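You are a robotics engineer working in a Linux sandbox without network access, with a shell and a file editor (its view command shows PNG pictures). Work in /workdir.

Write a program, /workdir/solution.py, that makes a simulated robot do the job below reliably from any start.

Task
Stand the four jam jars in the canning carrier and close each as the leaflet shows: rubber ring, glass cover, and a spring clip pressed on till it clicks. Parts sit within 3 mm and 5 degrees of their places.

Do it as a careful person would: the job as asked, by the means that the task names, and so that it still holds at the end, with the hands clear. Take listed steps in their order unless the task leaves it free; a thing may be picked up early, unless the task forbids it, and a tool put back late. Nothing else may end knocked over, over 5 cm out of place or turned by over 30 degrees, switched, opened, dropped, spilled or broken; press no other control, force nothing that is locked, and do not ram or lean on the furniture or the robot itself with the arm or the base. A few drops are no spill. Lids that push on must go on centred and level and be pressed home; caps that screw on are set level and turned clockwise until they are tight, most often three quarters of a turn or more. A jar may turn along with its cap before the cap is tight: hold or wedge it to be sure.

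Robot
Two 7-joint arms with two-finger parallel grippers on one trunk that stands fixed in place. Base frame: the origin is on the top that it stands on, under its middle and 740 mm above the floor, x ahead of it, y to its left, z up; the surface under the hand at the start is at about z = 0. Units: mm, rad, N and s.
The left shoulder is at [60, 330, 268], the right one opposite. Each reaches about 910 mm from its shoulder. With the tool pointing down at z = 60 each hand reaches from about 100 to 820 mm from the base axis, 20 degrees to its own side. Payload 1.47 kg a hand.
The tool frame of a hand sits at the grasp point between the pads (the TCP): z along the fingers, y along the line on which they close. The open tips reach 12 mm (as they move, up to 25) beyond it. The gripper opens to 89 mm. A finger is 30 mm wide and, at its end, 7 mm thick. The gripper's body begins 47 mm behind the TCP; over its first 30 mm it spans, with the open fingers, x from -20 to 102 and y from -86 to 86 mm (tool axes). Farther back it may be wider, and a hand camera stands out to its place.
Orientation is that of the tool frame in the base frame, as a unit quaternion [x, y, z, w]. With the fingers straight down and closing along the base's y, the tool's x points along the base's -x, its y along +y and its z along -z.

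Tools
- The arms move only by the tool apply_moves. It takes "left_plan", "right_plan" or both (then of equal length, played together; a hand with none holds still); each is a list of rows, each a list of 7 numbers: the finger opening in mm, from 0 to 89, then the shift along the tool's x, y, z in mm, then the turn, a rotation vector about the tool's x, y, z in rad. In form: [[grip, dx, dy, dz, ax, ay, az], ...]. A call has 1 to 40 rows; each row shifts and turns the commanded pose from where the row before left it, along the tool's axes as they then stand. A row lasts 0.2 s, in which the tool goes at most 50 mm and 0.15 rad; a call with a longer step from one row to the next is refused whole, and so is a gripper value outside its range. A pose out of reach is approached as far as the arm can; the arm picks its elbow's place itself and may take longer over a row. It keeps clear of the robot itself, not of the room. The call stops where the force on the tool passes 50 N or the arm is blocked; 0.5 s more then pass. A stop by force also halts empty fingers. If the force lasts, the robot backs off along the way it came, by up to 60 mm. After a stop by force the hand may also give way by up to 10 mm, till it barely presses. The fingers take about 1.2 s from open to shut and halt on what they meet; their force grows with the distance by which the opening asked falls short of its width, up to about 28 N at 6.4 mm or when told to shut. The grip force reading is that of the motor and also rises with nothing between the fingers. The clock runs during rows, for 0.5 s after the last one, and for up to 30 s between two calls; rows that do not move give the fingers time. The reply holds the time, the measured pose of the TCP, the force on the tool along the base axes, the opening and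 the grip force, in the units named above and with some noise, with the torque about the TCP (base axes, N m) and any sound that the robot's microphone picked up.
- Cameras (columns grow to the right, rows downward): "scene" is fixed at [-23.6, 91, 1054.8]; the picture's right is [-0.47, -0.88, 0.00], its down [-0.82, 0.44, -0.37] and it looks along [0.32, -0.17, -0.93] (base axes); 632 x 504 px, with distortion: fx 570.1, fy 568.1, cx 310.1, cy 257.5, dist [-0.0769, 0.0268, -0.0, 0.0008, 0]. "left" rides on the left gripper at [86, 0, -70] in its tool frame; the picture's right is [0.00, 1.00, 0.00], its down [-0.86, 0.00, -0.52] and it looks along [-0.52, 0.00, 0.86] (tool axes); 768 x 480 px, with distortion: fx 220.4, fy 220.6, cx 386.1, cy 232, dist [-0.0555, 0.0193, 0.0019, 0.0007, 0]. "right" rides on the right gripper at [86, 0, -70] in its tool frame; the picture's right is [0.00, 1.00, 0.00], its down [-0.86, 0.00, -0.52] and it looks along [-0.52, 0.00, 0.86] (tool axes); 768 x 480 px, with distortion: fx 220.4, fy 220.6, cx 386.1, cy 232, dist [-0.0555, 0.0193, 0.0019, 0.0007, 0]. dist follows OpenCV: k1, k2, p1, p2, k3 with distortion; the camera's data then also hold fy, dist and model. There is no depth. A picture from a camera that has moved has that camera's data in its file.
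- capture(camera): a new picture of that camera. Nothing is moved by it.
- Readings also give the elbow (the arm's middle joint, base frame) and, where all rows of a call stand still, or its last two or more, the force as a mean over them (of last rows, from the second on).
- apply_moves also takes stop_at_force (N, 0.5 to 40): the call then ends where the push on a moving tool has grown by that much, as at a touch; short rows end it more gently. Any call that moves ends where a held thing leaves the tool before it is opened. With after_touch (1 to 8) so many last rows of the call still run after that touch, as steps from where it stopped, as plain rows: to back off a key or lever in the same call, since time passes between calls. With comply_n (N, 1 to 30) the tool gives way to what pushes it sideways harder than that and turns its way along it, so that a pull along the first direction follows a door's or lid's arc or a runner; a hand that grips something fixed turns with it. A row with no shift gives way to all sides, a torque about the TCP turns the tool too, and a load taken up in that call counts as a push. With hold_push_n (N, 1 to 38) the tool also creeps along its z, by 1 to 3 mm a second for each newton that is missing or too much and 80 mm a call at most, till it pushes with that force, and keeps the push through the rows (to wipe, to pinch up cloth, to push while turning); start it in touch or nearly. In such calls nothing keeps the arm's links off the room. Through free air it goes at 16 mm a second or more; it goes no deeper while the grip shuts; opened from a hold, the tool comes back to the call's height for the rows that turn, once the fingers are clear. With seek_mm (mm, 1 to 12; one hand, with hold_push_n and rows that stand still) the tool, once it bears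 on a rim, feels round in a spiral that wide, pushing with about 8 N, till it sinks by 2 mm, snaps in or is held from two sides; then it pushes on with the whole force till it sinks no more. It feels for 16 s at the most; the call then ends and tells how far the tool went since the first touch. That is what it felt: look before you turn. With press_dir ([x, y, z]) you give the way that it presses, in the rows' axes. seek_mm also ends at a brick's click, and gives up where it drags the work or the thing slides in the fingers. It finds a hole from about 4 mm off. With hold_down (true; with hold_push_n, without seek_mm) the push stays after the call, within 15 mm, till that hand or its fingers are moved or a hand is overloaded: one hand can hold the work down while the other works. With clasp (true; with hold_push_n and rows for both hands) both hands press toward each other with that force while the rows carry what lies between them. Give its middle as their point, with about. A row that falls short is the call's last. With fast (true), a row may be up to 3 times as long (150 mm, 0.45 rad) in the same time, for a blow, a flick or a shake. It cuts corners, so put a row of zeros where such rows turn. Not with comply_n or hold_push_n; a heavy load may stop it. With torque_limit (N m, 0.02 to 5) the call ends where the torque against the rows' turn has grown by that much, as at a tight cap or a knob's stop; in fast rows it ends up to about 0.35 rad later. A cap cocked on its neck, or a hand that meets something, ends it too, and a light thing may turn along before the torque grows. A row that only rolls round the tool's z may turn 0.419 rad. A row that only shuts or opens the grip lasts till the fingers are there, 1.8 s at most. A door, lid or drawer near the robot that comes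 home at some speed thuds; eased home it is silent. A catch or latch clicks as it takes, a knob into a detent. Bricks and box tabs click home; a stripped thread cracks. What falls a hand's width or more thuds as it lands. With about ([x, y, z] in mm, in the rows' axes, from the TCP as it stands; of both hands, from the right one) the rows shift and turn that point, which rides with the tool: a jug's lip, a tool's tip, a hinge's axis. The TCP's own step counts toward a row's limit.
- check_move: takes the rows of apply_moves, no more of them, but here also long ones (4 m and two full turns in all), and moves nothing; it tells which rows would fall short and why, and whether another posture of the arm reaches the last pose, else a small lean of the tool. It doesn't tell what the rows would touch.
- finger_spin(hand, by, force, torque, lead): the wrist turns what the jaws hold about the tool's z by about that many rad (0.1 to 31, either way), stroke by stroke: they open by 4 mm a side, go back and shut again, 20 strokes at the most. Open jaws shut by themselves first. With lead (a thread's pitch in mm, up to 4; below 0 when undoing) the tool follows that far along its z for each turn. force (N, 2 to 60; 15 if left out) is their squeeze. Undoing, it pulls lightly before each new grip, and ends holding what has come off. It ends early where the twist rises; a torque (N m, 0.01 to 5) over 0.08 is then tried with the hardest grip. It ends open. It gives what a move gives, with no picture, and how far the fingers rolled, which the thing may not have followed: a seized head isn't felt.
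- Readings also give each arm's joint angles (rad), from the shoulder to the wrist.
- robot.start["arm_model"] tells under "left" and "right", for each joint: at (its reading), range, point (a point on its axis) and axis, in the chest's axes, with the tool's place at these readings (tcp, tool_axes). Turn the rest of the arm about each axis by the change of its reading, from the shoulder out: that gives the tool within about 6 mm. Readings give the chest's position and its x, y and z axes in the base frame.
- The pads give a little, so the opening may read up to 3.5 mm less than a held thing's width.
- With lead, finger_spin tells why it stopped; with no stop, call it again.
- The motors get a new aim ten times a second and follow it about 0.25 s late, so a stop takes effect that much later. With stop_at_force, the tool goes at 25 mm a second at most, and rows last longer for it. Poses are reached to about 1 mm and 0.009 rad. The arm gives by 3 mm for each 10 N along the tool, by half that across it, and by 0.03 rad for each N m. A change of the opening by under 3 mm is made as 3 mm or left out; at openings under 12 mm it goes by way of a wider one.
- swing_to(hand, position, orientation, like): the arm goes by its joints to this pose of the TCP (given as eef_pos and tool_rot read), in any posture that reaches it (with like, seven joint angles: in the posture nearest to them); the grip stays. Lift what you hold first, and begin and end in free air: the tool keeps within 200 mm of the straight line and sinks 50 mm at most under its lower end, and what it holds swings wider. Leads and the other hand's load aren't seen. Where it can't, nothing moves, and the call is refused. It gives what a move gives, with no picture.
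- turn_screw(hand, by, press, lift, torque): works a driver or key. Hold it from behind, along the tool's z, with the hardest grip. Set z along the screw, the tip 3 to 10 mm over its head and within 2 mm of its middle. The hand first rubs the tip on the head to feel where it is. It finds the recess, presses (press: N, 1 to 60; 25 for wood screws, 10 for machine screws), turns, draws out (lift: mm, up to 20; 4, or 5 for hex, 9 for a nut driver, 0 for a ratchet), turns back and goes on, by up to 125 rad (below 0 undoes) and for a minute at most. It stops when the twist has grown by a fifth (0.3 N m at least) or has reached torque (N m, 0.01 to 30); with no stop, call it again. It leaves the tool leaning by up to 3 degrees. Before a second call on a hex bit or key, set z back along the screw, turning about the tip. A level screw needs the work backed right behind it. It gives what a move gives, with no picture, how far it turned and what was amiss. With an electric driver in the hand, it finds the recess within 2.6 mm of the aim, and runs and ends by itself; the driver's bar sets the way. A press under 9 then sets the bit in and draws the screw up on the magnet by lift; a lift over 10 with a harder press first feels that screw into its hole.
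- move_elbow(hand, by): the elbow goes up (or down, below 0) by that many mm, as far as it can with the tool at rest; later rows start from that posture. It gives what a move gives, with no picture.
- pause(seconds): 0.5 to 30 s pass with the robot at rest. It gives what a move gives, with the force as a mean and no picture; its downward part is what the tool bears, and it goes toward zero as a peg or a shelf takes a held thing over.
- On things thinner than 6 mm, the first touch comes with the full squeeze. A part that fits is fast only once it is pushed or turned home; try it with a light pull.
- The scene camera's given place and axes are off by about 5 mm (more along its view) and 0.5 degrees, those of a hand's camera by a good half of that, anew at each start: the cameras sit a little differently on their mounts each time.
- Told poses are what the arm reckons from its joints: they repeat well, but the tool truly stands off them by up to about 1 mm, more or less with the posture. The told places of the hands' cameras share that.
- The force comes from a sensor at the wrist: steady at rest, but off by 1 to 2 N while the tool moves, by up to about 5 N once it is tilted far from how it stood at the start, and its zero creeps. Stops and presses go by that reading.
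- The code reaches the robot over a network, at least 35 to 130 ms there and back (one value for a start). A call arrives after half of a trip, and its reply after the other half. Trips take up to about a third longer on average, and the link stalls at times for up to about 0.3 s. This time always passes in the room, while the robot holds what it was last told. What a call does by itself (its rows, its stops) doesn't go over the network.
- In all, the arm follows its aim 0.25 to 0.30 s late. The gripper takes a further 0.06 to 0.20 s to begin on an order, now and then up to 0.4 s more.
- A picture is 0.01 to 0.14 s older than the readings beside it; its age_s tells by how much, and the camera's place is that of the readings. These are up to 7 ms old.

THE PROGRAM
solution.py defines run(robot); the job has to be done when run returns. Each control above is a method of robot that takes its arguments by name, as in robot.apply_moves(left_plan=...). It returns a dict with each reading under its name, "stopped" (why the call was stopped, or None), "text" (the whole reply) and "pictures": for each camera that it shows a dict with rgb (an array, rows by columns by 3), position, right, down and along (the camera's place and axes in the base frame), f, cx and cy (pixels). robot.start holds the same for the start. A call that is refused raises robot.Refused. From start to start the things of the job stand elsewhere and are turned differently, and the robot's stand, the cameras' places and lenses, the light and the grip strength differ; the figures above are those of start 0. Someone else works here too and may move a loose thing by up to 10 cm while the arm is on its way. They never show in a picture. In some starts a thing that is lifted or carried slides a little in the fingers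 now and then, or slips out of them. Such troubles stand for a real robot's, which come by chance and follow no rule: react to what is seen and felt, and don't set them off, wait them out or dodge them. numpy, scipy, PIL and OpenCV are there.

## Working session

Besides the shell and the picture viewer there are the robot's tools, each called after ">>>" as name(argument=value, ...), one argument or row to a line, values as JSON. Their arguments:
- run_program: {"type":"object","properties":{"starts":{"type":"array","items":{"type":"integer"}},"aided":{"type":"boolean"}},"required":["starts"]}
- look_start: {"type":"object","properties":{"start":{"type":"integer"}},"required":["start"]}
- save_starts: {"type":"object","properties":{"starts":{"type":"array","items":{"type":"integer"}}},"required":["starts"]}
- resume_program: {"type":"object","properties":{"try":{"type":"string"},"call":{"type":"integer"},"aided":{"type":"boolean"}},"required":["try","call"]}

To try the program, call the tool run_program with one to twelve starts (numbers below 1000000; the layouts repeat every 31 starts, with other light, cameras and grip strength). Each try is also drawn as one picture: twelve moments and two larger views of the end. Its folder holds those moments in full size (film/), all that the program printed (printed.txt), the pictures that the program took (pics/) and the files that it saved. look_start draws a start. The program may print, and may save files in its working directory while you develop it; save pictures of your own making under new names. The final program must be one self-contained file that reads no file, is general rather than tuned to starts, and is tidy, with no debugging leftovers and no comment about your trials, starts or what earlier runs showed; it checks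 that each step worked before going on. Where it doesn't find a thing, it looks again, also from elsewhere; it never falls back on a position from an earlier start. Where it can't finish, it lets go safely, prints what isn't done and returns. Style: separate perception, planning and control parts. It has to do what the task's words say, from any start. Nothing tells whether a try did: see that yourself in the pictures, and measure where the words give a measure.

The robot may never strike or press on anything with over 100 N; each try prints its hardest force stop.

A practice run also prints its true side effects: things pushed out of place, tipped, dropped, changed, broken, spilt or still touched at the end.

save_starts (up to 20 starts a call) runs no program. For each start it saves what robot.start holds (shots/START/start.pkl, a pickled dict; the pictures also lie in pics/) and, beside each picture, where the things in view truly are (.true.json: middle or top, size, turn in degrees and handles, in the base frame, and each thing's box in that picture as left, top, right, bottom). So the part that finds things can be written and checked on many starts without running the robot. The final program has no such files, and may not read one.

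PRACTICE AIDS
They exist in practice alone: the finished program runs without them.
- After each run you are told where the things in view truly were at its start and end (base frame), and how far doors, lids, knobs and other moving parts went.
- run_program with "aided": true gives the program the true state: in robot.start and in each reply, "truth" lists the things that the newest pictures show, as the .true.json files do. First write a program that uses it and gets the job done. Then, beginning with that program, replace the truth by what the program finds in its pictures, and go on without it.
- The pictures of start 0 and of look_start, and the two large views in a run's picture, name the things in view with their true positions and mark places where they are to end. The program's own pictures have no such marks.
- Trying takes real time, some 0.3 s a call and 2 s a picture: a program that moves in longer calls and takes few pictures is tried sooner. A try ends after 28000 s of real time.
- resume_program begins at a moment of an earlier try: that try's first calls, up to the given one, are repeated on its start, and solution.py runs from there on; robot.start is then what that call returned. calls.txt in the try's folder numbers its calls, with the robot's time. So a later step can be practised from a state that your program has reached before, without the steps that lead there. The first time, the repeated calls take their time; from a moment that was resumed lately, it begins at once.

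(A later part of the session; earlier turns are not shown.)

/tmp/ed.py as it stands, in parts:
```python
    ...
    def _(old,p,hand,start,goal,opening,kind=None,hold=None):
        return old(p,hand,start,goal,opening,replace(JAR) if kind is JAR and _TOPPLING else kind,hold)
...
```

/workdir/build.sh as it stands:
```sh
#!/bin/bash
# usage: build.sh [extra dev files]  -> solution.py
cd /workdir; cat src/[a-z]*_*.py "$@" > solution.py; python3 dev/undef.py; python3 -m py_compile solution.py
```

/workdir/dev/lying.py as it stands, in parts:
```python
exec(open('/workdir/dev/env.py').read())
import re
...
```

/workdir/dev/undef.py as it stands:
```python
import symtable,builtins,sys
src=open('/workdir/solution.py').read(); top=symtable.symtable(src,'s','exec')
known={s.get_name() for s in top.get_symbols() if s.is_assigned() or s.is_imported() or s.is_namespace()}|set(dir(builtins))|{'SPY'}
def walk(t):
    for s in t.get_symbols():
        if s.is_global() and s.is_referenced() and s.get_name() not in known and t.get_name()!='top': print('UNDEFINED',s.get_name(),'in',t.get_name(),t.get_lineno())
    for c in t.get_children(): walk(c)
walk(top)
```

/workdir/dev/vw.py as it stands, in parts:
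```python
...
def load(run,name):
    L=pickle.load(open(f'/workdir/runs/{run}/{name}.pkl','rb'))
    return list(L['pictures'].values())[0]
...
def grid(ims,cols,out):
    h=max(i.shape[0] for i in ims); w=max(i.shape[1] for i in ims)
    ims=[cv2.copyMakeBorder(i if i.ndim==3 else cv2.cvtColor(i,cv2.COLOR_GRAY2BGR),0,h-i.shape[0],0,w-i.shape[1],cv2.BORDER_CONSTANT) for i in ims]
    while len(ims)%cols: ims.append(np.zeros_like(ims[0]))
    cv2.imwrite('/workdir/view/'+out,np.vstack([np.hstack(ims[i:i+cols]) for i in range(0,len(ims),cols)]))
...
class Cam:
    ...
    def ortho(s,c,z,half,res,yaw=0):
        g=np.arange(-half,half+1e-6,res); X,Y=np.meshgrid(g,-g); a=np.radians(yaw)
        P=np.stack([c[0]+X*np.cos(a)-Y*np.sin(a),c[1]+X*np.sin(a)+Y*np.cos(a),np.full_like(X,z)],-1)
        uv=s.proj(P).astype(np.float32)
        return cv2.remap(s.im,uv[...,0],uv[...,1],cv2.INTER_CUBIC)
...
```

>>> run_program(
  starts=[200,201,202,203,204,205],
)

```text
start 200: the program ran to its end; ended at 1142 s after 958 calls; force stops 1, the hardest at 50 N; side effects: none; picture: runs/032_start200/film.png
truly, at the start (base frame, mm): canning carrier middle [275.0, -152.0, 33.0], turned -148.0 degrees; fresh jam jar middle [251.0, 185.0, 38.0], turned -84.0 degrees; rubber sealing ring middle [289.0, -372.0, 17.0], turned -87.0 degrees; glass cover middle [243.0, 41.0, 6.0], turned -47.0 degrees; fresh jam jar middle [381.0, 208.0, 38.0], turned -150.0 degrees; rubber sealing ring middle [280.0, -445.0, 17.0], turned -90.0 degrees; glass cover middle [127.0, 116.0, 6.0], turned -138.0 degrees; fresh jam jar middle [469.0, -74.0, 38.0], turned -65.0 degrees; rubber sealing ring middle [370.0, -355.0, 17.0], turned -90.0 degrees; glass cover middle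 [516.0, 194.0, 6.0], turned 97.0 degrees; fresh jam jar middle [517.0, -234.0, 38.0], turned -171.0 degrees; rubber sealing ring middle [371.0, -442.0, 17.0], turned -93.0 degrees; glass cover middle [356.0, 72.0, 6.0], turned -90.0 degrees; spring clip middle [137.0, -410.0, 7.0], turned -120.0 degrees; spring clip middle [390.0, -637.0, 7.0], turned 159.0 degrees; spring clip middle [509.0, -342.0, 7.0], turned -143.0 degrees
truly, at the end (base frame, mm): canning carrier middle [275.0, -152.0, 33.0], turned -148.0 degrees; fresh jam jar middle [260.0, -211.0, 43.0], turned -68.0 degrees; rubber sealing ring middle [291.0, -98.0, 75.0], turned 32.0 degrees; glass cover middle [215.0, -140.0, 82.0], turned -30.0 degrees; fresh jam jar middle [215.0, -139.0, 43.0], turned 107.0 degrees; rubber sealing ring middle [336.0, -170.0, 75.0], turned 33.0 degrees; glass cover middle [334.0, -166.0, 82.0], turned 134.0 degrees; fresh jam jar middle [333.0, -166.0, 43.0], turned -111.0 degrees; rubber sealing ring middle [218.0, -144.0, 75.0], turned 31.0 degrees; glass cover middle [259.0, -210.0, 82.0], turned 130.0 degrees; fresh jam jar middle [289.0, -94.0, 43.0], turned -139.0 degrees; rubber sealing ring middle [262.0, -215.0, 75.0], turned 33.0 degrees; glass cover middle [289.0, -94.0, 82.0], turned -73.0 degrees; spring clip middle [333.0, -166.0, 82.0], turned -149.0 degrees; spring clip middle [215.0, -139.0, 82.0], turned 32.0 degrees; spring clip middle [260.0, -211.0, 82.0], turned -148.0 degrees

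start 201: the program ran to its end; ended at 1126 s after 895 calls; force stops 0; side effects: none; picture: runs/032_start201/film.png
truly, at the start (base frame, mm): canning carrier middle [436.0, 31.0, 33.0], turned 169.0 degrees; fresh jam jar middle [319.0, 277.0, 38.0], turned -124.0 degrees; rubber sealing ring middle [288.0, -159.0, 17.0], turned -88.0 degrees; glass cover middle [174.0, 450.0, 6.0], turned 144.0 degrees; fresh jam jar middle [196.0, 338.0, 38.0], turned 144.0 degrees; rubber sealing ring middle [280.0, -245.0, 17.0], turned -90.0 degrees; glass cover middle [535.0, 313.0, 6.0], turned -161.0 degrees; fresh jam jar middle [395.0, 474.0, 38.0], turned 39.0 degrees; rubber sealing ring middle [370.0, -157.0, 17.0], turned -90.0 degrees; glass cover middle [245.0, 81.0, 6.0], turned 134.0 degrees; fresh jam jar middle [444.0, 264.0, 38.0], turned -149.0 degrees; rubber sealing ring middle [370.0, -245.0, 17.0], turned -90.0 degrees; glass cover middle [112.0, 105.0, 6.0], turned -106.0 degrees; spring clip middle [151.0, -220.0, 7.0], turned 165.0 degrees; spring clip middle [289.0, -406.0, 7.0], turned -176.0 degrees; spring clip middle [399.0, -424.0, 7.0], turned 42.0 degrees
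truly, at the end (base frame, mm): canning carrier middle [436.0, 31.0, 33.0], turned 169.0 degrees; fresh jam jar middle [386.0, -2.0, 43.0], turned -135.0 degrees; rubber sealing ring middle [386.0, -7.0, 75.0], turned -13.0 degrees; glass cover middle [471.0, -19.0, 82.0], turned 42.0 degrees; fresh jam jar middle [402.0, 82.0, 43.0], turned -153.0 degrees; rubber sealing ring middle [401.0, 77.0, 75.0], turned -11.0 degrees; glass cover middle [387.0, -3.0, 82.0], turned 142.0 degrees; fresh jam jar middle [471.0, -19.0, 43.0], turned 43.0 degrees; rubber sealing ring middle [470.0, -25.0, 75.0], turned -12.0 degrees; glass cover middle [402.0, 82.0, 82.0], turned 109.0 degrees; fresh jam jar middle [486.0, 65.0, 43.0], turned -159.0 degrees; rubber sealing ring middle [486.0, 60.0, 75.0], turned -11.0 degrees; glass cover middle [486.0, 64.0, 82.0], turned -162.0 degrees; spring clip middle [386.0, -2.0, 82.0], turned 169.0 degrees; spring clip middle [471.0, -19.0, 82.0], turned 169.0 degrees; spring clip middle [402.0, 82.0, 82.0], turned -11.0 degrees

start 202: the program ran to its end; ended at 1762 s after 1163 calls; force stops 0; side effects: none; picture: runs/032_start202/film.png
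truly, at the start (base frame, mm): canning carrier middle [513.0, -192.0, 33.0], turned 46.0 degrees; fresh jam jar middle [19.0, -131.0, 38.0], turned -33.0 degrees; rubber sealing ring middle [721.0, -61.0, 17.0], turned 2.0 degrees; glass cover middle [383.0, 89.0, 6.0], turned 134.0 degrees; fresh jam jar middle [309.0, -129.0, 38.0], turned 129.0 degrees; rubber sealing ring middle [795.0, -62.0, 17.0], turned -2.0 degrees; glass cover middle [147.0, 91.0, 6.0], turned -27.0 degrees; fresh jam jar middle [269.0, 171.0, 38.0], turned 108.0 degrees; rubber sealing ring middle [714.0, 20.0, 17.0], turned -1.0 degrees; glass cover middle [281.0, 11.0, 6.0], turned -69.0 degrees; fresh jam jar middle [524.0, 80.0, 38.0], turned 94.0 degrees; rubber sealing ring middle [795.0, 21.0, 17.0], turned 0.0 degrees; glass cover middle [216.0, -283.0, 6.0], turned -142.0 degrees; spring clip middle [708.0, 119.0, 7.0], turned 176.0 degrees; spring clip middle [743.0, 222.0, 7.0], turned 177.0 degrees; spring clip middle [611.0, 80.0, 7.0], turned 155.0 degrees
truly, at the end (base frame, mm): canning carrier middle [514.0, -193.0, 33.0], turned 46.0 degrees; fresh jam jar middle [575.0, -190.0, 43.0], turned 177.0 degrees; rubber sealing ring middle [511.0, -249.0, 75.0], turned -133.0 degrees; glass cover middle [576.0, -190.0, 82.0], turned 91.0 degrees; fresh jam jar middle [453.0, -195.0, 43.0], turned 115.0 degrees; rubber sealing ring middle [449.0, -193.0, 75.0], turned -134.0 degrees; glass cover middle [512.0, -133.0, 82.0], turned -100.0 degrees; fresh jam jar middle [514.0, -253.0, 43.0], turned 35.0 degrees; rubber sealing ring middle [572.0, -187.0, 75.0], turned -134.0 degrees; glass cover middle [514.0, -252.0, 82.0], turned -128.0 degrees; fresh jam jar middle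 [512.0, -132.0, 43.0], turned 140.0 degrees; rubber sealing ring middle [509.0, -129.0, 75.0], turned -134.0 degrees; glass cover middle [452.0, -196.0, 82.0], turned -123.0 degrees; spring clip middle [512.0, -132.0, 82.0], turned -133.0 degrees; spring clip middle [575.0, -190.0, 82.0], turned -134.0 degrees; spring clip middle [453.0, -195.0, 82.0], turned -133.0 degrees

start 203: the program ran to its end; ended at 1765 s after 1257 calls; force stops 0; side effects: none; picture: runs/032_start203/film.png
truly, at the start (base frame, mm): canning carrier middle [360.0, -159.0, 33.0], turned -91.0 degrees; fresh jam jar middle [221.0, 102.0, 38.0], turned 57.0 degrees; rubber sealing ring middle [233.0, -320.0, 17.0], turned -87.0 degrees; glass cover middle [375.0, 145.0, 6.0], turned -126.0 degrees; fresh jam jar middle [517.0, 272.0, 38.0], turned 174.0 degrees; rubber sealing ring middle [230.0, -395.0, 17.0], turned -90.0 degrees; glass cover middle [498.0, 120.0, 6.0], turned 25.0 degrees; fresh jam jar middle [395.0, 34.0, 38.0], turned -25.0 degrees; rubber sealing ring middle [320.0, -305.0, 17.0], turned -90.0 degrees; glass cover middle [388.0, 235.0, 6.0], turned 90.0 degrees; fresh jam jar middle [171.0, 258.0, 38.0], turned 113.0 degrees; rubber sealing ring middle [320.0, -380.0, 17.0], turned -88.0 degrees; glass cover middle [204.0, -69.0, 6.0], turned 76.0 degrees; spring clip middle [64.0, -498.0, 7.0], turned 156.0 degrees; spring clip middle [482.0, -320.0, 7.0], turned 114.0 degrees; spring clip middle [515.0, -200.0, 7.0], turned 49.0 degrees
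truly, at the end (base frame, mm): canning carrier middle [360.0, -159.0, 33.0], turned -91.0 degrees; fresh jam jar middle [402.0, -204.0, 43.0], turned -29.0 degrees; rubber sealing ring middle [312.0, -116.0, 75.0], turned -92.0 degrees; glass cover middle [318.0, -116.0, 82.0], turned -142.0 degrees; fresh jam jar middle [404.0, -118.0, 43.0], turned 128.0 degrees; rubber sealing ring middle [311.0, -201.0, 75.0], turned -92.0 degrees; glass cover middle [405.0, -118.0, 82.0], turned 25.0 degrees; fresh jam jar middle [316.0, -201.0, 43.0], turned -41.0 degrees; rubber sealing ring middle [399.0, -118.0, 75.0], turned -91.0 degrees; glass cover middle [403.0, -204.0, 82.0], turned 77.0 degrees; fresh jam jar middle [317.0, -116.0, 43.0], turned 156.0 degrees; rubber sealing ring middle [397.0, -204.0, 75.0], turned -92.0 degrees; glass cover middle [317.0, -201.0, 82.0], turned 30.0 degrees; spring clip middle [404.0, -118.0, 82.0], turned -91.0 degrees; spring clip middle [402.0, -204.0, 82.0], turned -91.0 degrees; spring clip middle [316.0, -201.0, 82.0], turned -92.0 degrees

start 204: the program ran to its end; ended at 1210 s after 968 calls; force stops 0; side effects: none; picture: runs/032_start204/film.png
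truly, at the start (base frame, mm): canning carrier middle [266.0, -163.0, 33.0], turned -179.0 degrees; fresh jam jar middle [447.0, 25.0, 38.0], turned -85.0 degrees; rubber sealing ring middle [280.0, -355.0, 17.0], turned -90.0 degrees; glass cover middle [218.0, 16.0, 6.0], turned -75.0 degrees; fresh jam jar middle [417.0, 163.0, 38.0], turned 89.0 degrees; rubber sealing ring middle [280.0, -445.0, 17.0], turned -90.0 degrees; glass cover middle [383.0, 307.0, 6.0], turned 98.0 degrees; fresh jam jar middle [539.0, 31.0, 38.0], turned -100.0 degrees; rubber sealing ring middle [372.0, -369.0, 17.0], turned -92.0 degrees; glass cover middle [548.0, -151.0, 6.0], turned -41.0 degrees; fresh jam jar middle [451.0, -144.0, 38.0], turned -75.0 degrees; rubber sealing ring middle [370.0, -445.0, 17.0], turned -90.0 degrees; glass cover middle [242.0, 134.0, 6.0], turned -78.0 degrees; spring clip middle [477.0, -630.0, 7.0], turned 93.0 degrees; spring clip middle [527.0, -430.0, 7.0], turned 29.0 degrees; spring clip middle [359.0, -14.0, 7.0], turned -6.0 degrees
truly, at the end (base frame, mm): canning carrier middle [266.0, -162.0, 33.0], turned -179.0 degrees; fresh jam jar middle [222.0, -119.0, 43.0], turned -173.0 degrees; rubber sealing ring middle [223.0, -201.0, 75.0], turned -179.0 degrees; glass cover middle [310.0, -204.0, 82.0], turned -88.0 degrees; fresh jam jar middle [224.0, -205.0, 43.0], turned 59.0 degrees; rubber sealing ring middle [310.0, -198.0, 75.0], turned -178.0 degrees; glass cover middle [224.0, -205.0, 82.0], turned 54.0 degrees; fresh jam jar middle [306.0, -119.0, 43.0], turned -131.0 degrees; rubber sealing ring middle [306.0, -114.0, 75.0], turned -178.0 degrees; glass cover middle [306.0, -119.0, 82.0], turned -40.0 degrees; fresh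 jam jar middle [310.0, -203.0, 43.0], turned -164.0 degrees; rubber sealing ring middle [221.0, -114.0, 75.0], turned -179.0 degrees; glass cover middle [221.0, -120.0, 82.0], turned -106.0 degrees; spring clip middle [222.0, -119.0, 82.0], turned 1.0 degrees; spring clip middle [306.0, -119.0, 82.0], turned -179.0 degrees; spring clip middle [224.0, -205.0, 82.0], turned 1.0 degrees

start 205: the program ran to its end; ended at 1094 s after 903 calls; force stops 0; side effects: none; picture: runs/032_start205/film.png
truly, at the start (base frame, mm): canning carrier middle [416.0, -176.0, 33.0], turned -23.0 degrees; fresh jam jar middle [213.0, 291.0, 38.0], turned 113.0 degrees; rubber sealing ring middle [289.0, -354.0, 17.0], turned -88.0 degrees; glass cover middle [161.0, -80.0, 6.0], turned -157.0 degrees; fresh jam jar middle [340.0, 292.0, 38.0], turned 26.0 degrees; rubber sealing ring middle [280.0, -445.0, 17.0], turned -90.0 degrees; glass cover middle [220.0, 210.0, 6.0], turned -6.0 degrees; fresh jam jar middle [488.0, 215.0, 38.0], turned -46.0 degrees; rubber sealing ring middle [370.0, -355.0, 17.0], turned -90.0 degrees; glass cover middle [287.0, 21.0, 6.0], turned -5.0 degrees; fresh jam jar middle [408.0, 32.0, 38.0], turned 40.0 degrees; rubber sealing ring middle [370.0, -434.0, 17.0], turned -92.0 degrees; glass cover middle [163.0, 50.0, 6.0], turned -178.0 degrees; spring clip middle [225.0, -245.0, 7.0], turned 16.0 degrees; spring clip middle [131.0, -488.0, 7.0], turned 14.0 degrees; spring clip middle [553.0, -478.0, 7.0], turned -91.0 degrees
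truly, at the end (base frame, mm): canning carrier middle [416.0, -176.0, 33.0], turned -23.0 degrees; fresh jam jar middle [393.0, -120.0, 43.0], turned 121.0 degrees; rubber sealing ring middle [469.0, -159.0, 75.0], turned -24.0 degrees; glass cover middle [359.0, -201.0, 82.0], turned 150.0 degrees; fresh jam jar middle [438.0, -234.0, 43.0], turned 60.0 degrees; rubber sealing ring middle [358.0, -205.0, 75.0], turned -23.0 degrees; glass cover middle [471.0, -155.0, 82.0], turned -60.0 degrees; fresh jam jar middle [472.0, -154.0, 43.0], turned -84.0 degrees; rubber sealing ring middle [391.0, -125.0, 75.0], turned -23.0 degrees; glass cover middle [437.0, -234.0, 82.0], turned -43.0 degrees; fresh jam jar middle [360.0, -200.0, 43.0], turned 2.0 degrees; rubber sealing ring middle [436.0, -239.0, 75.0], turned -24.0 degrees; glass cover middle [392.0, -121.0, 82.0], turned 129.0 degrees; spring clip middle [360.0, -200.0, 82.0], turned -23.0 degrees; spring clip middle [438.0, -234.0, 82.0], turned -24.0 degrees; spring clip middle [472.0, -154.0, 82.0], turned -23.0 degrees
```

```bash
cd /workdir; ls runs/032_start200; for d in runs/032_*; do echo $d; cat $d/printed.txt; done; head -20 runs/032_start200/calls.txt; grep -n -i "stop" runs/032_start200/calls.txt | grep -v stop_at | head
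```

```text
calls.txt
film
film.png
pics
printed.txt
solution.py
runs/032_start200
runs/032_start201
runs/032_start202
runs/032_start203
runs/032_start204
runs/032_start205
1 4.7 s swing_to
2 5.6 s apply_moves
3 6.6 s apply_moves
4 7.9 s swing_to
5 8.9 s apply_moves
6 9.1 s capture
7 11.4 s swing_to
8 13.2 s apply_moves
9 13.2 s capture
10 15.3 s swing_to
11 16.3 s apply_moves
12 16.3 s capture
13 18.2 s swing_to
14 19.2 s apply_moves
15 19.2 s capture
16 21.4 s swing_to
17 22.4 s apply_moves
18 22.4 s capture
19 23.9 s swing_to
20 24.9 s apply_moves
```

View /workdir/runs/032_start200/film.png

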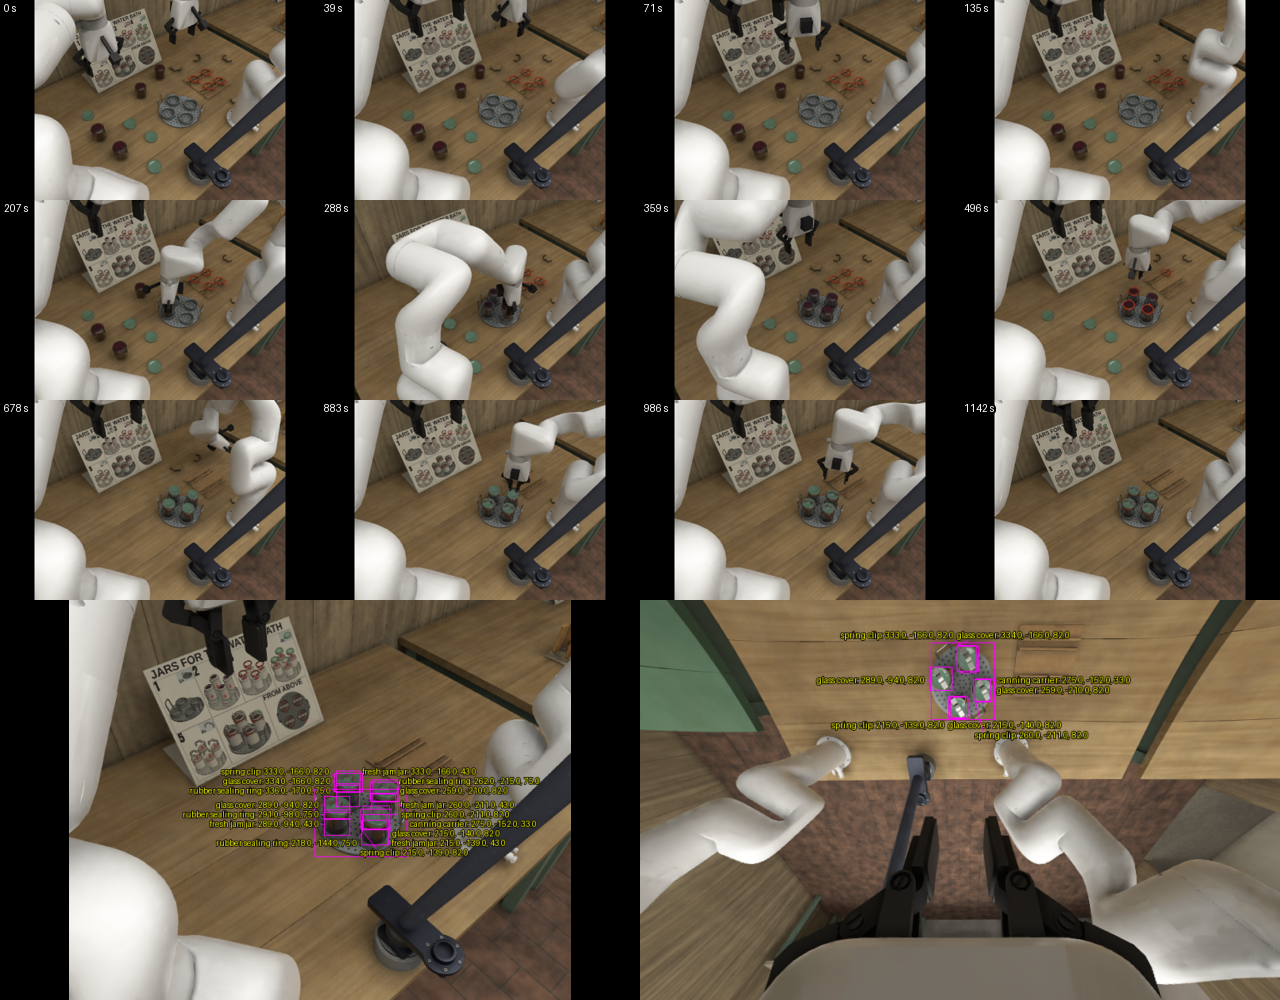

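```bash
cd /workdir; ls runs/032_start200/pics | tail -6; ls runs/032_start200/film; cat runs/032_start200/pics/$(ls runs/032_start200/pics | grep json | tail -1); cat dev/vw.py; tail -5 runs/032_start200/calls.txt
```

```text
990_right.json
990_right.png
993_right.json
993_right.png
996_right.json
996_right.png
00_0s.png
01_39s.png
02_71s.png
03_135s.png
04_207s.png
05_288s.png
06_359s.png
07_496s.png
08_678s.png
09_883s.png
10_986s.png
11_1142s.png
{"position": [333.6, -155.5, 244.6], "right": [-0.8711, -0.491, 0.0027], "down": [-0.4199, 0.7477, 0.5143], "along": [-0.2546, 0.4469, -0.8576], "f": 220.4, "cx": 386.1, "cy": 232.0, "fy": 220.6, "dist": [-0.0555, 0.0193, 0.0019, 0.0007, 0], "model": "radial", "age_s": 0.042}import cv2,numpy as np,pickle
def load(run,name):
    L=pickle.load(open(f'/workdir/runs/{run}/{name}.pkl','rb'))
    return list(L['pictures'].values())[0]
def bgr(p): return np.ascontiguousarray(p['rgb'][...,::-1])
def grid(ims,cols,out):
    h=max(i.shape[0] for i in ims); w=max(i.shape[1] for i in ims)
    ims=[cv2.copyMakeBorder(i if i.ndim==3 else cv2.cvtColor(i,cv2.COLOR_GRAY2BGR),0,h-i.shape[0],0,w-i.shape[1],cv2.BORDER_CONSTANT) for i in ims]
    while len(ims)%cols: ims.append(np.zeros_like(ims[0]))
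    cv2.imwrite('/workdir/view/'+out,np.vstack([np.hstack(ims[i:i+cols]) for i in range(0,len(ims),cols)]))
def zoom(im,f): return cv2.resize(im,None,fx=f,fy=f,interpolation=cv2.INTER_CUBIC)
from scipy.spatial.transform import Rotation as Rot
class Cam:
    def __init__(s,p,dp=(0,0,0),dr=(0,0,0)):
        s.im=bgr(p); R=np.array([p['right'],p['down'],p['along']],float).T
        R=Rot.from_matrix(R).as_matrix()
        s.R=R@Rot.from_rotvec(dr).as_matrix(); s.o=np.array(p['position'])+R@np.array(dp,float)
        s.f=np.array([p['f'],p.get('fy',p['f'])]); s.c=np.array([p['cx'],p['cy']]); s.d=np.array(p.get('dist',[0]*5),float)
    def proj(s,P):
        q=(np.asarray(P,float)-s.o)@s.R; z=np.maximum(q[...,2],1e-3); x=q[...,0]/z;y=q[...,1]/z
        r2=x*x+y*y;k1,k2,p1,p2,k3=s.d; k=1+k1*r2+k2*r2**2+k3*r2**3
        return np.stack([x*k+2*p1*x*y+p2*(r2+2*x*x),y*k+p1*(r2+2*y*y)+2*p2*x*y],-1)*s.f+s.c
    def ray(s,uv):
        K=np.array([[s.f[0],0,s.c[0]],[0,s.f[1],s.c[1]],[0,0,1]])
        n=cv2.undistortPointsIter(np.asarray(uv,float).reshape(-1,1,2),K,s.d,None,None,(3,50,1e-9)).reshape(-1,2)
        return np.c_[n,np.ones(len(n))]@s.R.T
    def onz(s,uv,z):
        r=s.ray(uv); return s.o+r*((z-s.o[2])/r[:,2])[:,None]
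    def ortho(s,c,z,half,res,yaw=0):
        g=np.arange(-half,half+1e-6,res); X,Y=np.meshgrid(g,-g); a=np.radians(yaw)
        P=np.stack([c[0]+X*np.cos(a)-Y*np.sin(a),c[1]+X*np.sin(a)+Y*np.cos(a),np.full_like(X,z)],-1)
        uv=s.proj(P).astype(np.float32)
        return cv2.remap(s.im,uv[...,0],uv[...,1],cv2.INTER_CUBIC)
def ticks(im,half,res,step=10):
    im=im.copy()
    for v in np.arange(-(half//step)*step,half+1,step):
        k=int(round((v+half)/res)); 
        cv2.line(im,(k,0),(k,8),(0,255,0),1); cv2.line(im,(0,k),(8,k),(0,255,0),1)
        cv2.putText(im,str(int(v)),(k-8,20),0,0.35,(0,255,0)); cv2.putText(im,str(int(-v)),(10,k+4),0,0.35,(0,255,0))
    return im
954 1136.3 s apply_moves
955 1137.8 s apply_moves
956 1139.4 s swing_to
957 1141.4 s swing_to
958 1142.3 s apply_moves
```

```bash
cd /workdir; cat > dev/ends.py <<'EOF'
"ends.py RUNNO start:x,y,yaw ... : the last close views of the carrier, seen from above, handles left and right"
import sys,glob,json,os
sys.path.insert(0,'/workdir/dev')
from vw import *
ims=[]
for a in sys.argv[2:]:
    n,c=a.split(':'); x,y,yaw=map(float,c.split(','))
    F=sorted(glob.glob(f'/workdir/runs/{sys.argv[1]}_start{n}/pics/*_[lr]*.png'),key=lambda f:int(os.path.basename(f).split('_')[0]))[-4:]
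    for f in (F[1],F[3]):
        p=json.load(open(f[:-3]+'json')); p['rgb']=cv2.imread(f)[...,::-1]
        im=Cam(p).ortho((x,y),88,100,0.5,yaw); cv2.putText(im,n,(4,20),0,0.7,(0,255,255),2); ims.append(im)
grid(ims,4,'a.png')
EOF
python3 dev/ends.py 032 200:275,-152,-148 201:436,31,169 202:514,-193,46 203:360,-159,-91 204:266,-162,-179 205:416,-176,-23
```

```text
(no output)
```

View /workdir/view/a.png

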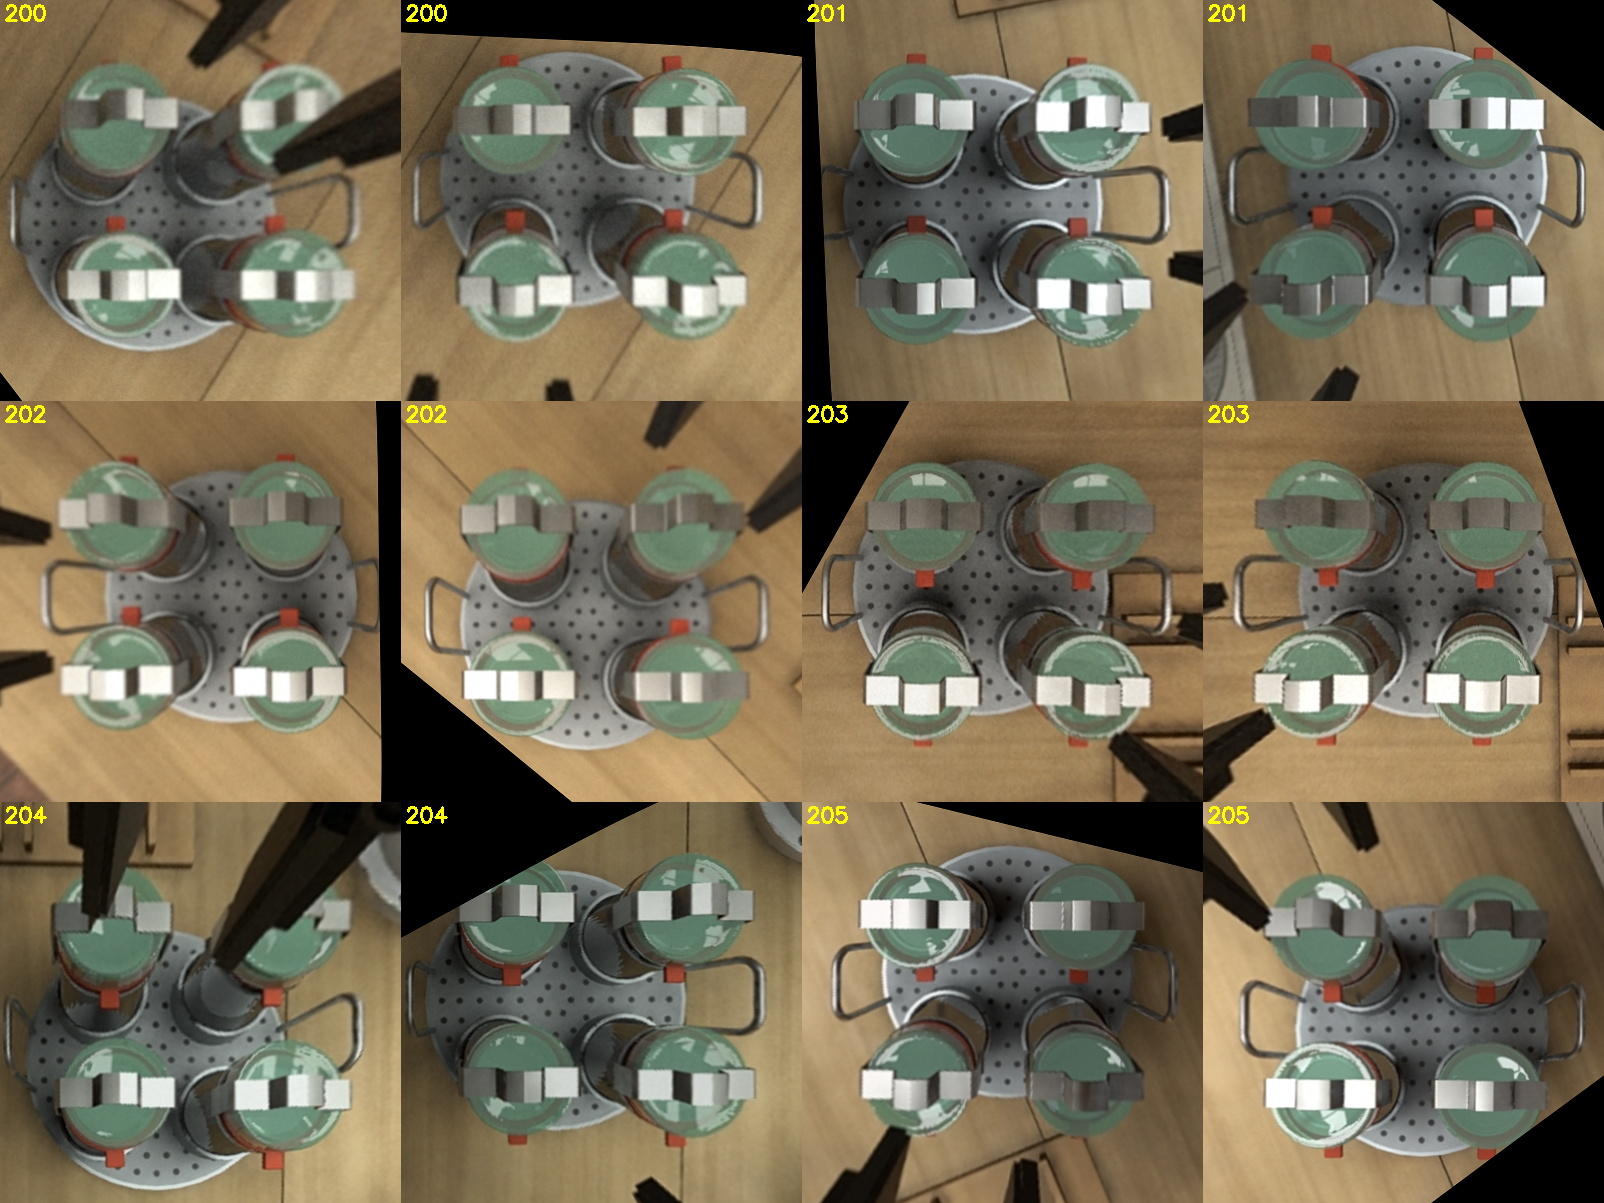

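```bash
cd /workdir; echo "[170,171,172,173,174,175,176,177]" > dev/topple_starts.txt; ./build.sh dev/hooks.py dev/live.py dev/ex_topple.py; cat dev/hooks.py | head -120; cat dev/live.py
```

```text
# ---- development hooks ----
import os, pickle, time, sys, json, builtins, traceback
_log=open('log.txt','w'); _t0=time.time(); _REC=[]; TRUTH={}
def log(*a):
    _log.write(' '.join(str(np.round(x,2).tolist()) if isinstance(x,(np.ndarray,float,np.floating)) else str(x) for x in a)+'\n'); _log.flush()
class Spy:
    "records the calls and keeps the truth"
    def __init__(s,r): s.r=r; s.start=r.start; s.Refused=r.Refused; s.n=0; s.state=r.start; s.tag=''; s.truth=r.start.get('truth')
    def __getattr__(s,name):
        f=getattr(s.r,name)
        def g(**k):
            s.n+=1
            try: L=f(**k)
            except s.Refused as e: log(s.n,name,'REFUSED',e,k); raise
            if name=='capture':
                s.truth=L.get('truth'); _REC.append(dict(n=s.n,cam=k['camera'],tag=s.tag,truth=s.truth,state={a:b for a,b in s.state.items() if a not in('pictures','arm_model','truth','text')}))
                pickle.dump(_REC,open('rec.pkl','wb')); log(s.n,'capture',k['camera'],s.tag)
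            elif 't' in L:
                s.state=L; h=k.get('hand') or ('left' if 'left_plan' in k else 'right')
                x=''
                if name=='swing_to': x=f"dq {np.abs(np.array(L[h+'_joint angles'])-k['like']).max():.2f} q {L[h+'_joint angles']}"
                log(s.n,name[:5],h[0],L[h+'_eef_pos'],'F',L[h+'_contact_force'],'w',L[h+'_grip_width'],L[h+'_gripper_force'],'t',L['t'],round(time.time()-_t0),x,('STOP '+L['stopped'][:120]) if L['stopped'] else '',L.get('heard',''))
            return L
        return g
def from_truth(t):
    x,y,z=t['centre']; n=t['name']; a=t['yaw']; z0=t['foot_top_z'][0]
    if 'carrier' in n: return Thing(CARRIER,shift(x,y)@spin(a))
    if 'jar' in n: return Thing(JAR,shift(x,y,z0))
    if 'cover' in n: return Thing(COVER,shift(x,y,z0))
    if 'sealing' in n: return Thing(RING,shift(x,y,z0)@spin(a+90)@shift(4))
    if 'clip' in n: return Thing(LYING_CLIP,shift(x,y,0)@spin(a+90)@shift(18.5))
class HullRoom:
    def __init__(s,things,m=200):
        pts=np.array([t.pose[:2,3] for t in things]+[(60,330),(60,-330),(-200,330),(-200,-330)],np.float32)
        from scipy.spatial import ConvexHull
        s.m=m; s.eq=ConvexHull(pts).equations; s.rings=np.array([t.pose[:2,3] for t in things if t.kind is RING])
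    def gaps(s,b): return s.m-(b[...,:2]@s.eq[:,:2].T+s.eq[:,2]).max(-1)-b[...,3]
    def bare_around(s,p): return np.minimum(40-(p@s.eq[:,:2].T+s.eq[:,2]).max(-1), np.abs(p[:,None]-s.rings).max(-1).min(1)-42)
def start_number(): return int(os.getcwd().split('start')[-1])
def shots_truth(i):
    out={}
    for c in ('scene','left','right'):
        for t in json.load(open(f'/workdir/shots/{i%31}/pics/000_{c}.true.json'))['things']: out[(t['name'],tuple(t['centre']))]=t
    return list(out.values())
def note(*a): pass
def lean(pose): return np.degrees(np.arccos(np.clip(pose[..., 2, 2], -1, 1)))
_run=run; SPY=None; _NOTES=[]; _KN=('JAR','RING','COVER','CLIP','LYING_CLIP','CARRIER','UPTURNED_COVER','UPTURNED_CLIP','LYING_JAR'); _QUIET=[0]
def _near(kind,pose):
    T=[t for t in SPY.truth or [] if {'ring':'sealing'}.get(kind.name,kind.name) in t['name']]
    return min(T,key=lambda t:np.linalg.norm(np.array(t['centre'])-_centre(kind,pose)),default=None)
def _centre(kind,pose): return carry(pose,[{JAR:(0,0,37.5),LYING_JAR:(0,0,27),RING:(-4,0,1.5),COVER:(0,0,6),UPTURNED_COVER:(0,0,6),LYING_CLIP:(-18.5,0,7),CLIP:(0,0,18.5),UPTURNED_CLIP:(0,0,18.5),CARRIER:(0,0,32.5)}[kind]])[0]
_fit=fit
def fit(views,outline,guess,leeway):
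    pose,score=_fit(views,outline,guess,leeway)
    ks=[k for k in OUTLINES if OUTLINES[k] is outline or SEATED_OUTLINES[k] is outline]
    if ks and not _QUIET[0] and views:
        kind=ks[0]; what='see ' if not leeway[2] else 'tip ' if any(leeway[3:5]) else 'wide' if leeway[2]>3 else 'hand'; d=inv(guess)@pose; t=_near(kind,pose)
        e='' if t is None else 'err %s'%np.round(_centre(kind,pose)-t['centre'],1).tolist()+(' yaw %.0f'%wrap(heading(pose)-t['yaw'],90) if kind.turns!=ANY_TURN else '')+(' tilt %s'%t['tilt'] if t['tilt'] else '')
        log('   ',what,kind.name,'s',score,'d',d[:3,3].round(1),Rotation.from_matrix(d[:3,:3]).as_rotvec(degrees=True).round(1)[1:],e)
        _NOTES.append(dict(what=what,kind=[k for k in _KN if globals()[k] is kind][0],seated=outline is not OUTLINES[kind],rec=len(_REC)-1,guess=guess,pose=pose,score=score,nv=len(views),leeway=leeway,truth=t)); pickle.dump(_NOTES,open('notes.pkl','wb'))
    return pose,score
def _wrap(cls,name):
    def deco(f):
        old=getattr(cls,name); setattr(cls,name,lambda *a,**k:f(old,*a,**k))
    return deco
@_wrap(Job,'find_loose_parts')
def _(old,job,views,*a):
    _QUIET[0]=1; r=old(job,views,*a); _QUIET[0]=0; w=job.world
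    log('STOCK',r,[(t.kind.name+'S'*(t.kind is CLIP)+'U'*(t.kind is UPTURNED_CLIP)+'L'*(t.kind is LYING_JAR),*t.middle.round().astype(int).tolist(),int(t.pose[2,3]),round(heading(t.pose))) for t in w.loose],'carrier',w.carrier.pose[:2,3],heading(w.carrier.pose),'leaflet',getattr(w.room,'foot',np.eye(4))[:2,3])
    pickle.dump({h:x.camera.correction for h,x in job.arms.items()},open('cal.pkl','wb')); SPY.tag='work'; return r
@_wrap(Job,'next_move')
def _(old,job,*a):
    t=time.process_time(); m=old(job,*a)
    log('MOVE',m.hand,m.pick.target.kind.name+'U'*(m.pick.target.kind in(UPTURNED_CLIP,UPTURNED_COVER,LYING_JAR)),m.pick.pose[:3,3].round(),'->','seat' if m.place.target.stack is not None else 'spot',m.place.pose[:3,3].round(),'tilt',round(180-lean(m.grip.hold)),'w',m.grip.width,'cost',m.cost,'cpu',time.process_time()-t)
    return m
@_wrap(Planner,'next_move')
def _(old,p,*a):
    m=old(p,*a)
    if not m: log('NOMOVE',[(t.kind.name,t.middle.round().tolist()) for t in a[0]])
    return m
@_wrap(Job,'examine')
def _(old,job,arm,part,*a):
    k=lambda:[n for n in _KN if globals()[n] is part.kind][0]; was=k(),part.middle.round(); q=_QUIET[0]; _QUIET[0]=0; r=old(job,arm,part,*a); _QUIET[0]=q
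    log('EXAM',*was,'->',*((k(),part.middle.round(),'z',part.pose[2,3],'lean',lean(part.pose)) if r else ['nothing'])); return r
@_wrap(Trouble,'__init__')
def _(old,e,*a): old(e,*a); log('TROUBLE',*a or ['moved'])
@_wrap(Job,'inspect')
def _(old,job,arm,place):
    n=len(place.stack); want=place.pose; old(job,arm,place); r=True
    if len(place.stack)>n: p=place.stack[-1].pose; log('PLACED',place.kind.name,(inv(want)@p)[:2,3],wrap(heading(p)-heading(want)))
    else: log('ASKEW' if r else 'ABSENT',place.kind.name)
    return r
@_wrap(Arm,'glide')
def _(old,a,goal,*b,**k):
    r=old(a,goal,*b,**k)
    if not r: log('      aim',(a.pose[:3,3]-goal[:3,3]).round(1),np.degrees(np.linalg.norm(Rotation.from_matrix((inv(goal)@a.pose)[:3,:3]).as_rotvec())))
    return r
@_wrap(Arm,'set_down')
def _(old,a,*b,**k):
    r=old(a,*b,**k); log('HIGH',a.kind.name,r); return r
@_wrap(Arm,'press')
def _(old,a):
    n=len(SPY.forces); r=old(a); log('PRESS',a.clicked,'max',max(SPY.forces[n:])); return r
@_wrap(Arm,'_take')
def _(old,a,r):
    SPY.forces.append(r[a.hand+'_contact_force'][2]); return old(a,r)
def run(robot):
    global SPY
    SPY=Spy(robot); SPY.tag='survey'; SPY.forces=[]; pickle.dump({k:v for k,v in robot.start.items() if k!='pictures'},open('start.pkl','wb'))
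    try: _run(SPY)
    except Exception: log(traceback.format_exc()); print(traceback.format_exc()[-600:])
    log('END cpu',time.process_time())
_find_stray=find_stray
def find_stray(views,kind,world):
    n=len(_REC); t=time.process_time(); found=_find_stray(views,kind,world); pose=found and found.pose
    pickle.dump(dict(n=n,nv=len(views),kind=kind.name,carrier=world.carrier.pose,stacks=[[(p.kind.name,p.pose) for p in s] for s in world.stacks],
        loose=[([k for k in _KN if globals()[k] is p.kind][0],p.pose,p.stack is not None) for p in world.loose],bench=[v.camera.bench_colour for v in views][:1]),open(f'stray{n}.pkl','wb'))
    t2=None if pose is None else _near(kind,pose)
    log('STRAY',kind.name,n,len(views),'cpu',time.process_time()-t,*(['none'] if pose is None else [_centre(kind,pose),'lean',lean(pose),'truth',t2 and (t2['centre'],t2['tilt'])])); return found
@_wrap(EdgeCloud,'search')
def _(old,c,wire):
    r=old(c,wire); log('   cloud',r[1],r[0][:3,3]); return r
@_wrap(Planner,'rescue')
def _(old,p,part):
    t=time.process_time(); m=old(p,part); log('RESCUE',*([m.hand,'w',m.grip.width,'lean',180-lean(m.pick.hover),'cost',m.cost] if m else ['none']),'cpu',time.process_time()-t); return m
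@_wrap(Arm,'grasp')
def _(old,a,*b):
    r=old(a,*b); log('GRASP',r,a.width); return r
_measure_tab=measure_tab
def measure_tab(views,ring):
    p=_measure_tab(views,ring); t=_near(RING,p); log('TAB',heading(p),'was',heading(ring),'truth',t and wrap(t['yaw']+90,180)); return p
@_wrap(Job,'true_up')
def _(old,job):
    global FAIR_FIT
    keep=FAIR_FIT
    if os.path.exists('/workdir/dev/force_true_up'): FAIR_FIT=(3,2.8)
    log('TRUEUP want',wrap(heading(job.world.carrier.pose)+job.world.tab_turn,180)); old(job); FAIR_FIT=keep
    if SPY.truth is not None:
        job.arm(job.planner.working).look_around(job.world.carrier.middle,190,(0,))
        log('AFTER',[(t['name'][-4:],np.round(t['centre'][:2]).astype(int).tolist(),round(wrap(t['yaw']+90,180),1)) for t in SPY.truth if t['name'][-4:] in('ring','clip')])
```

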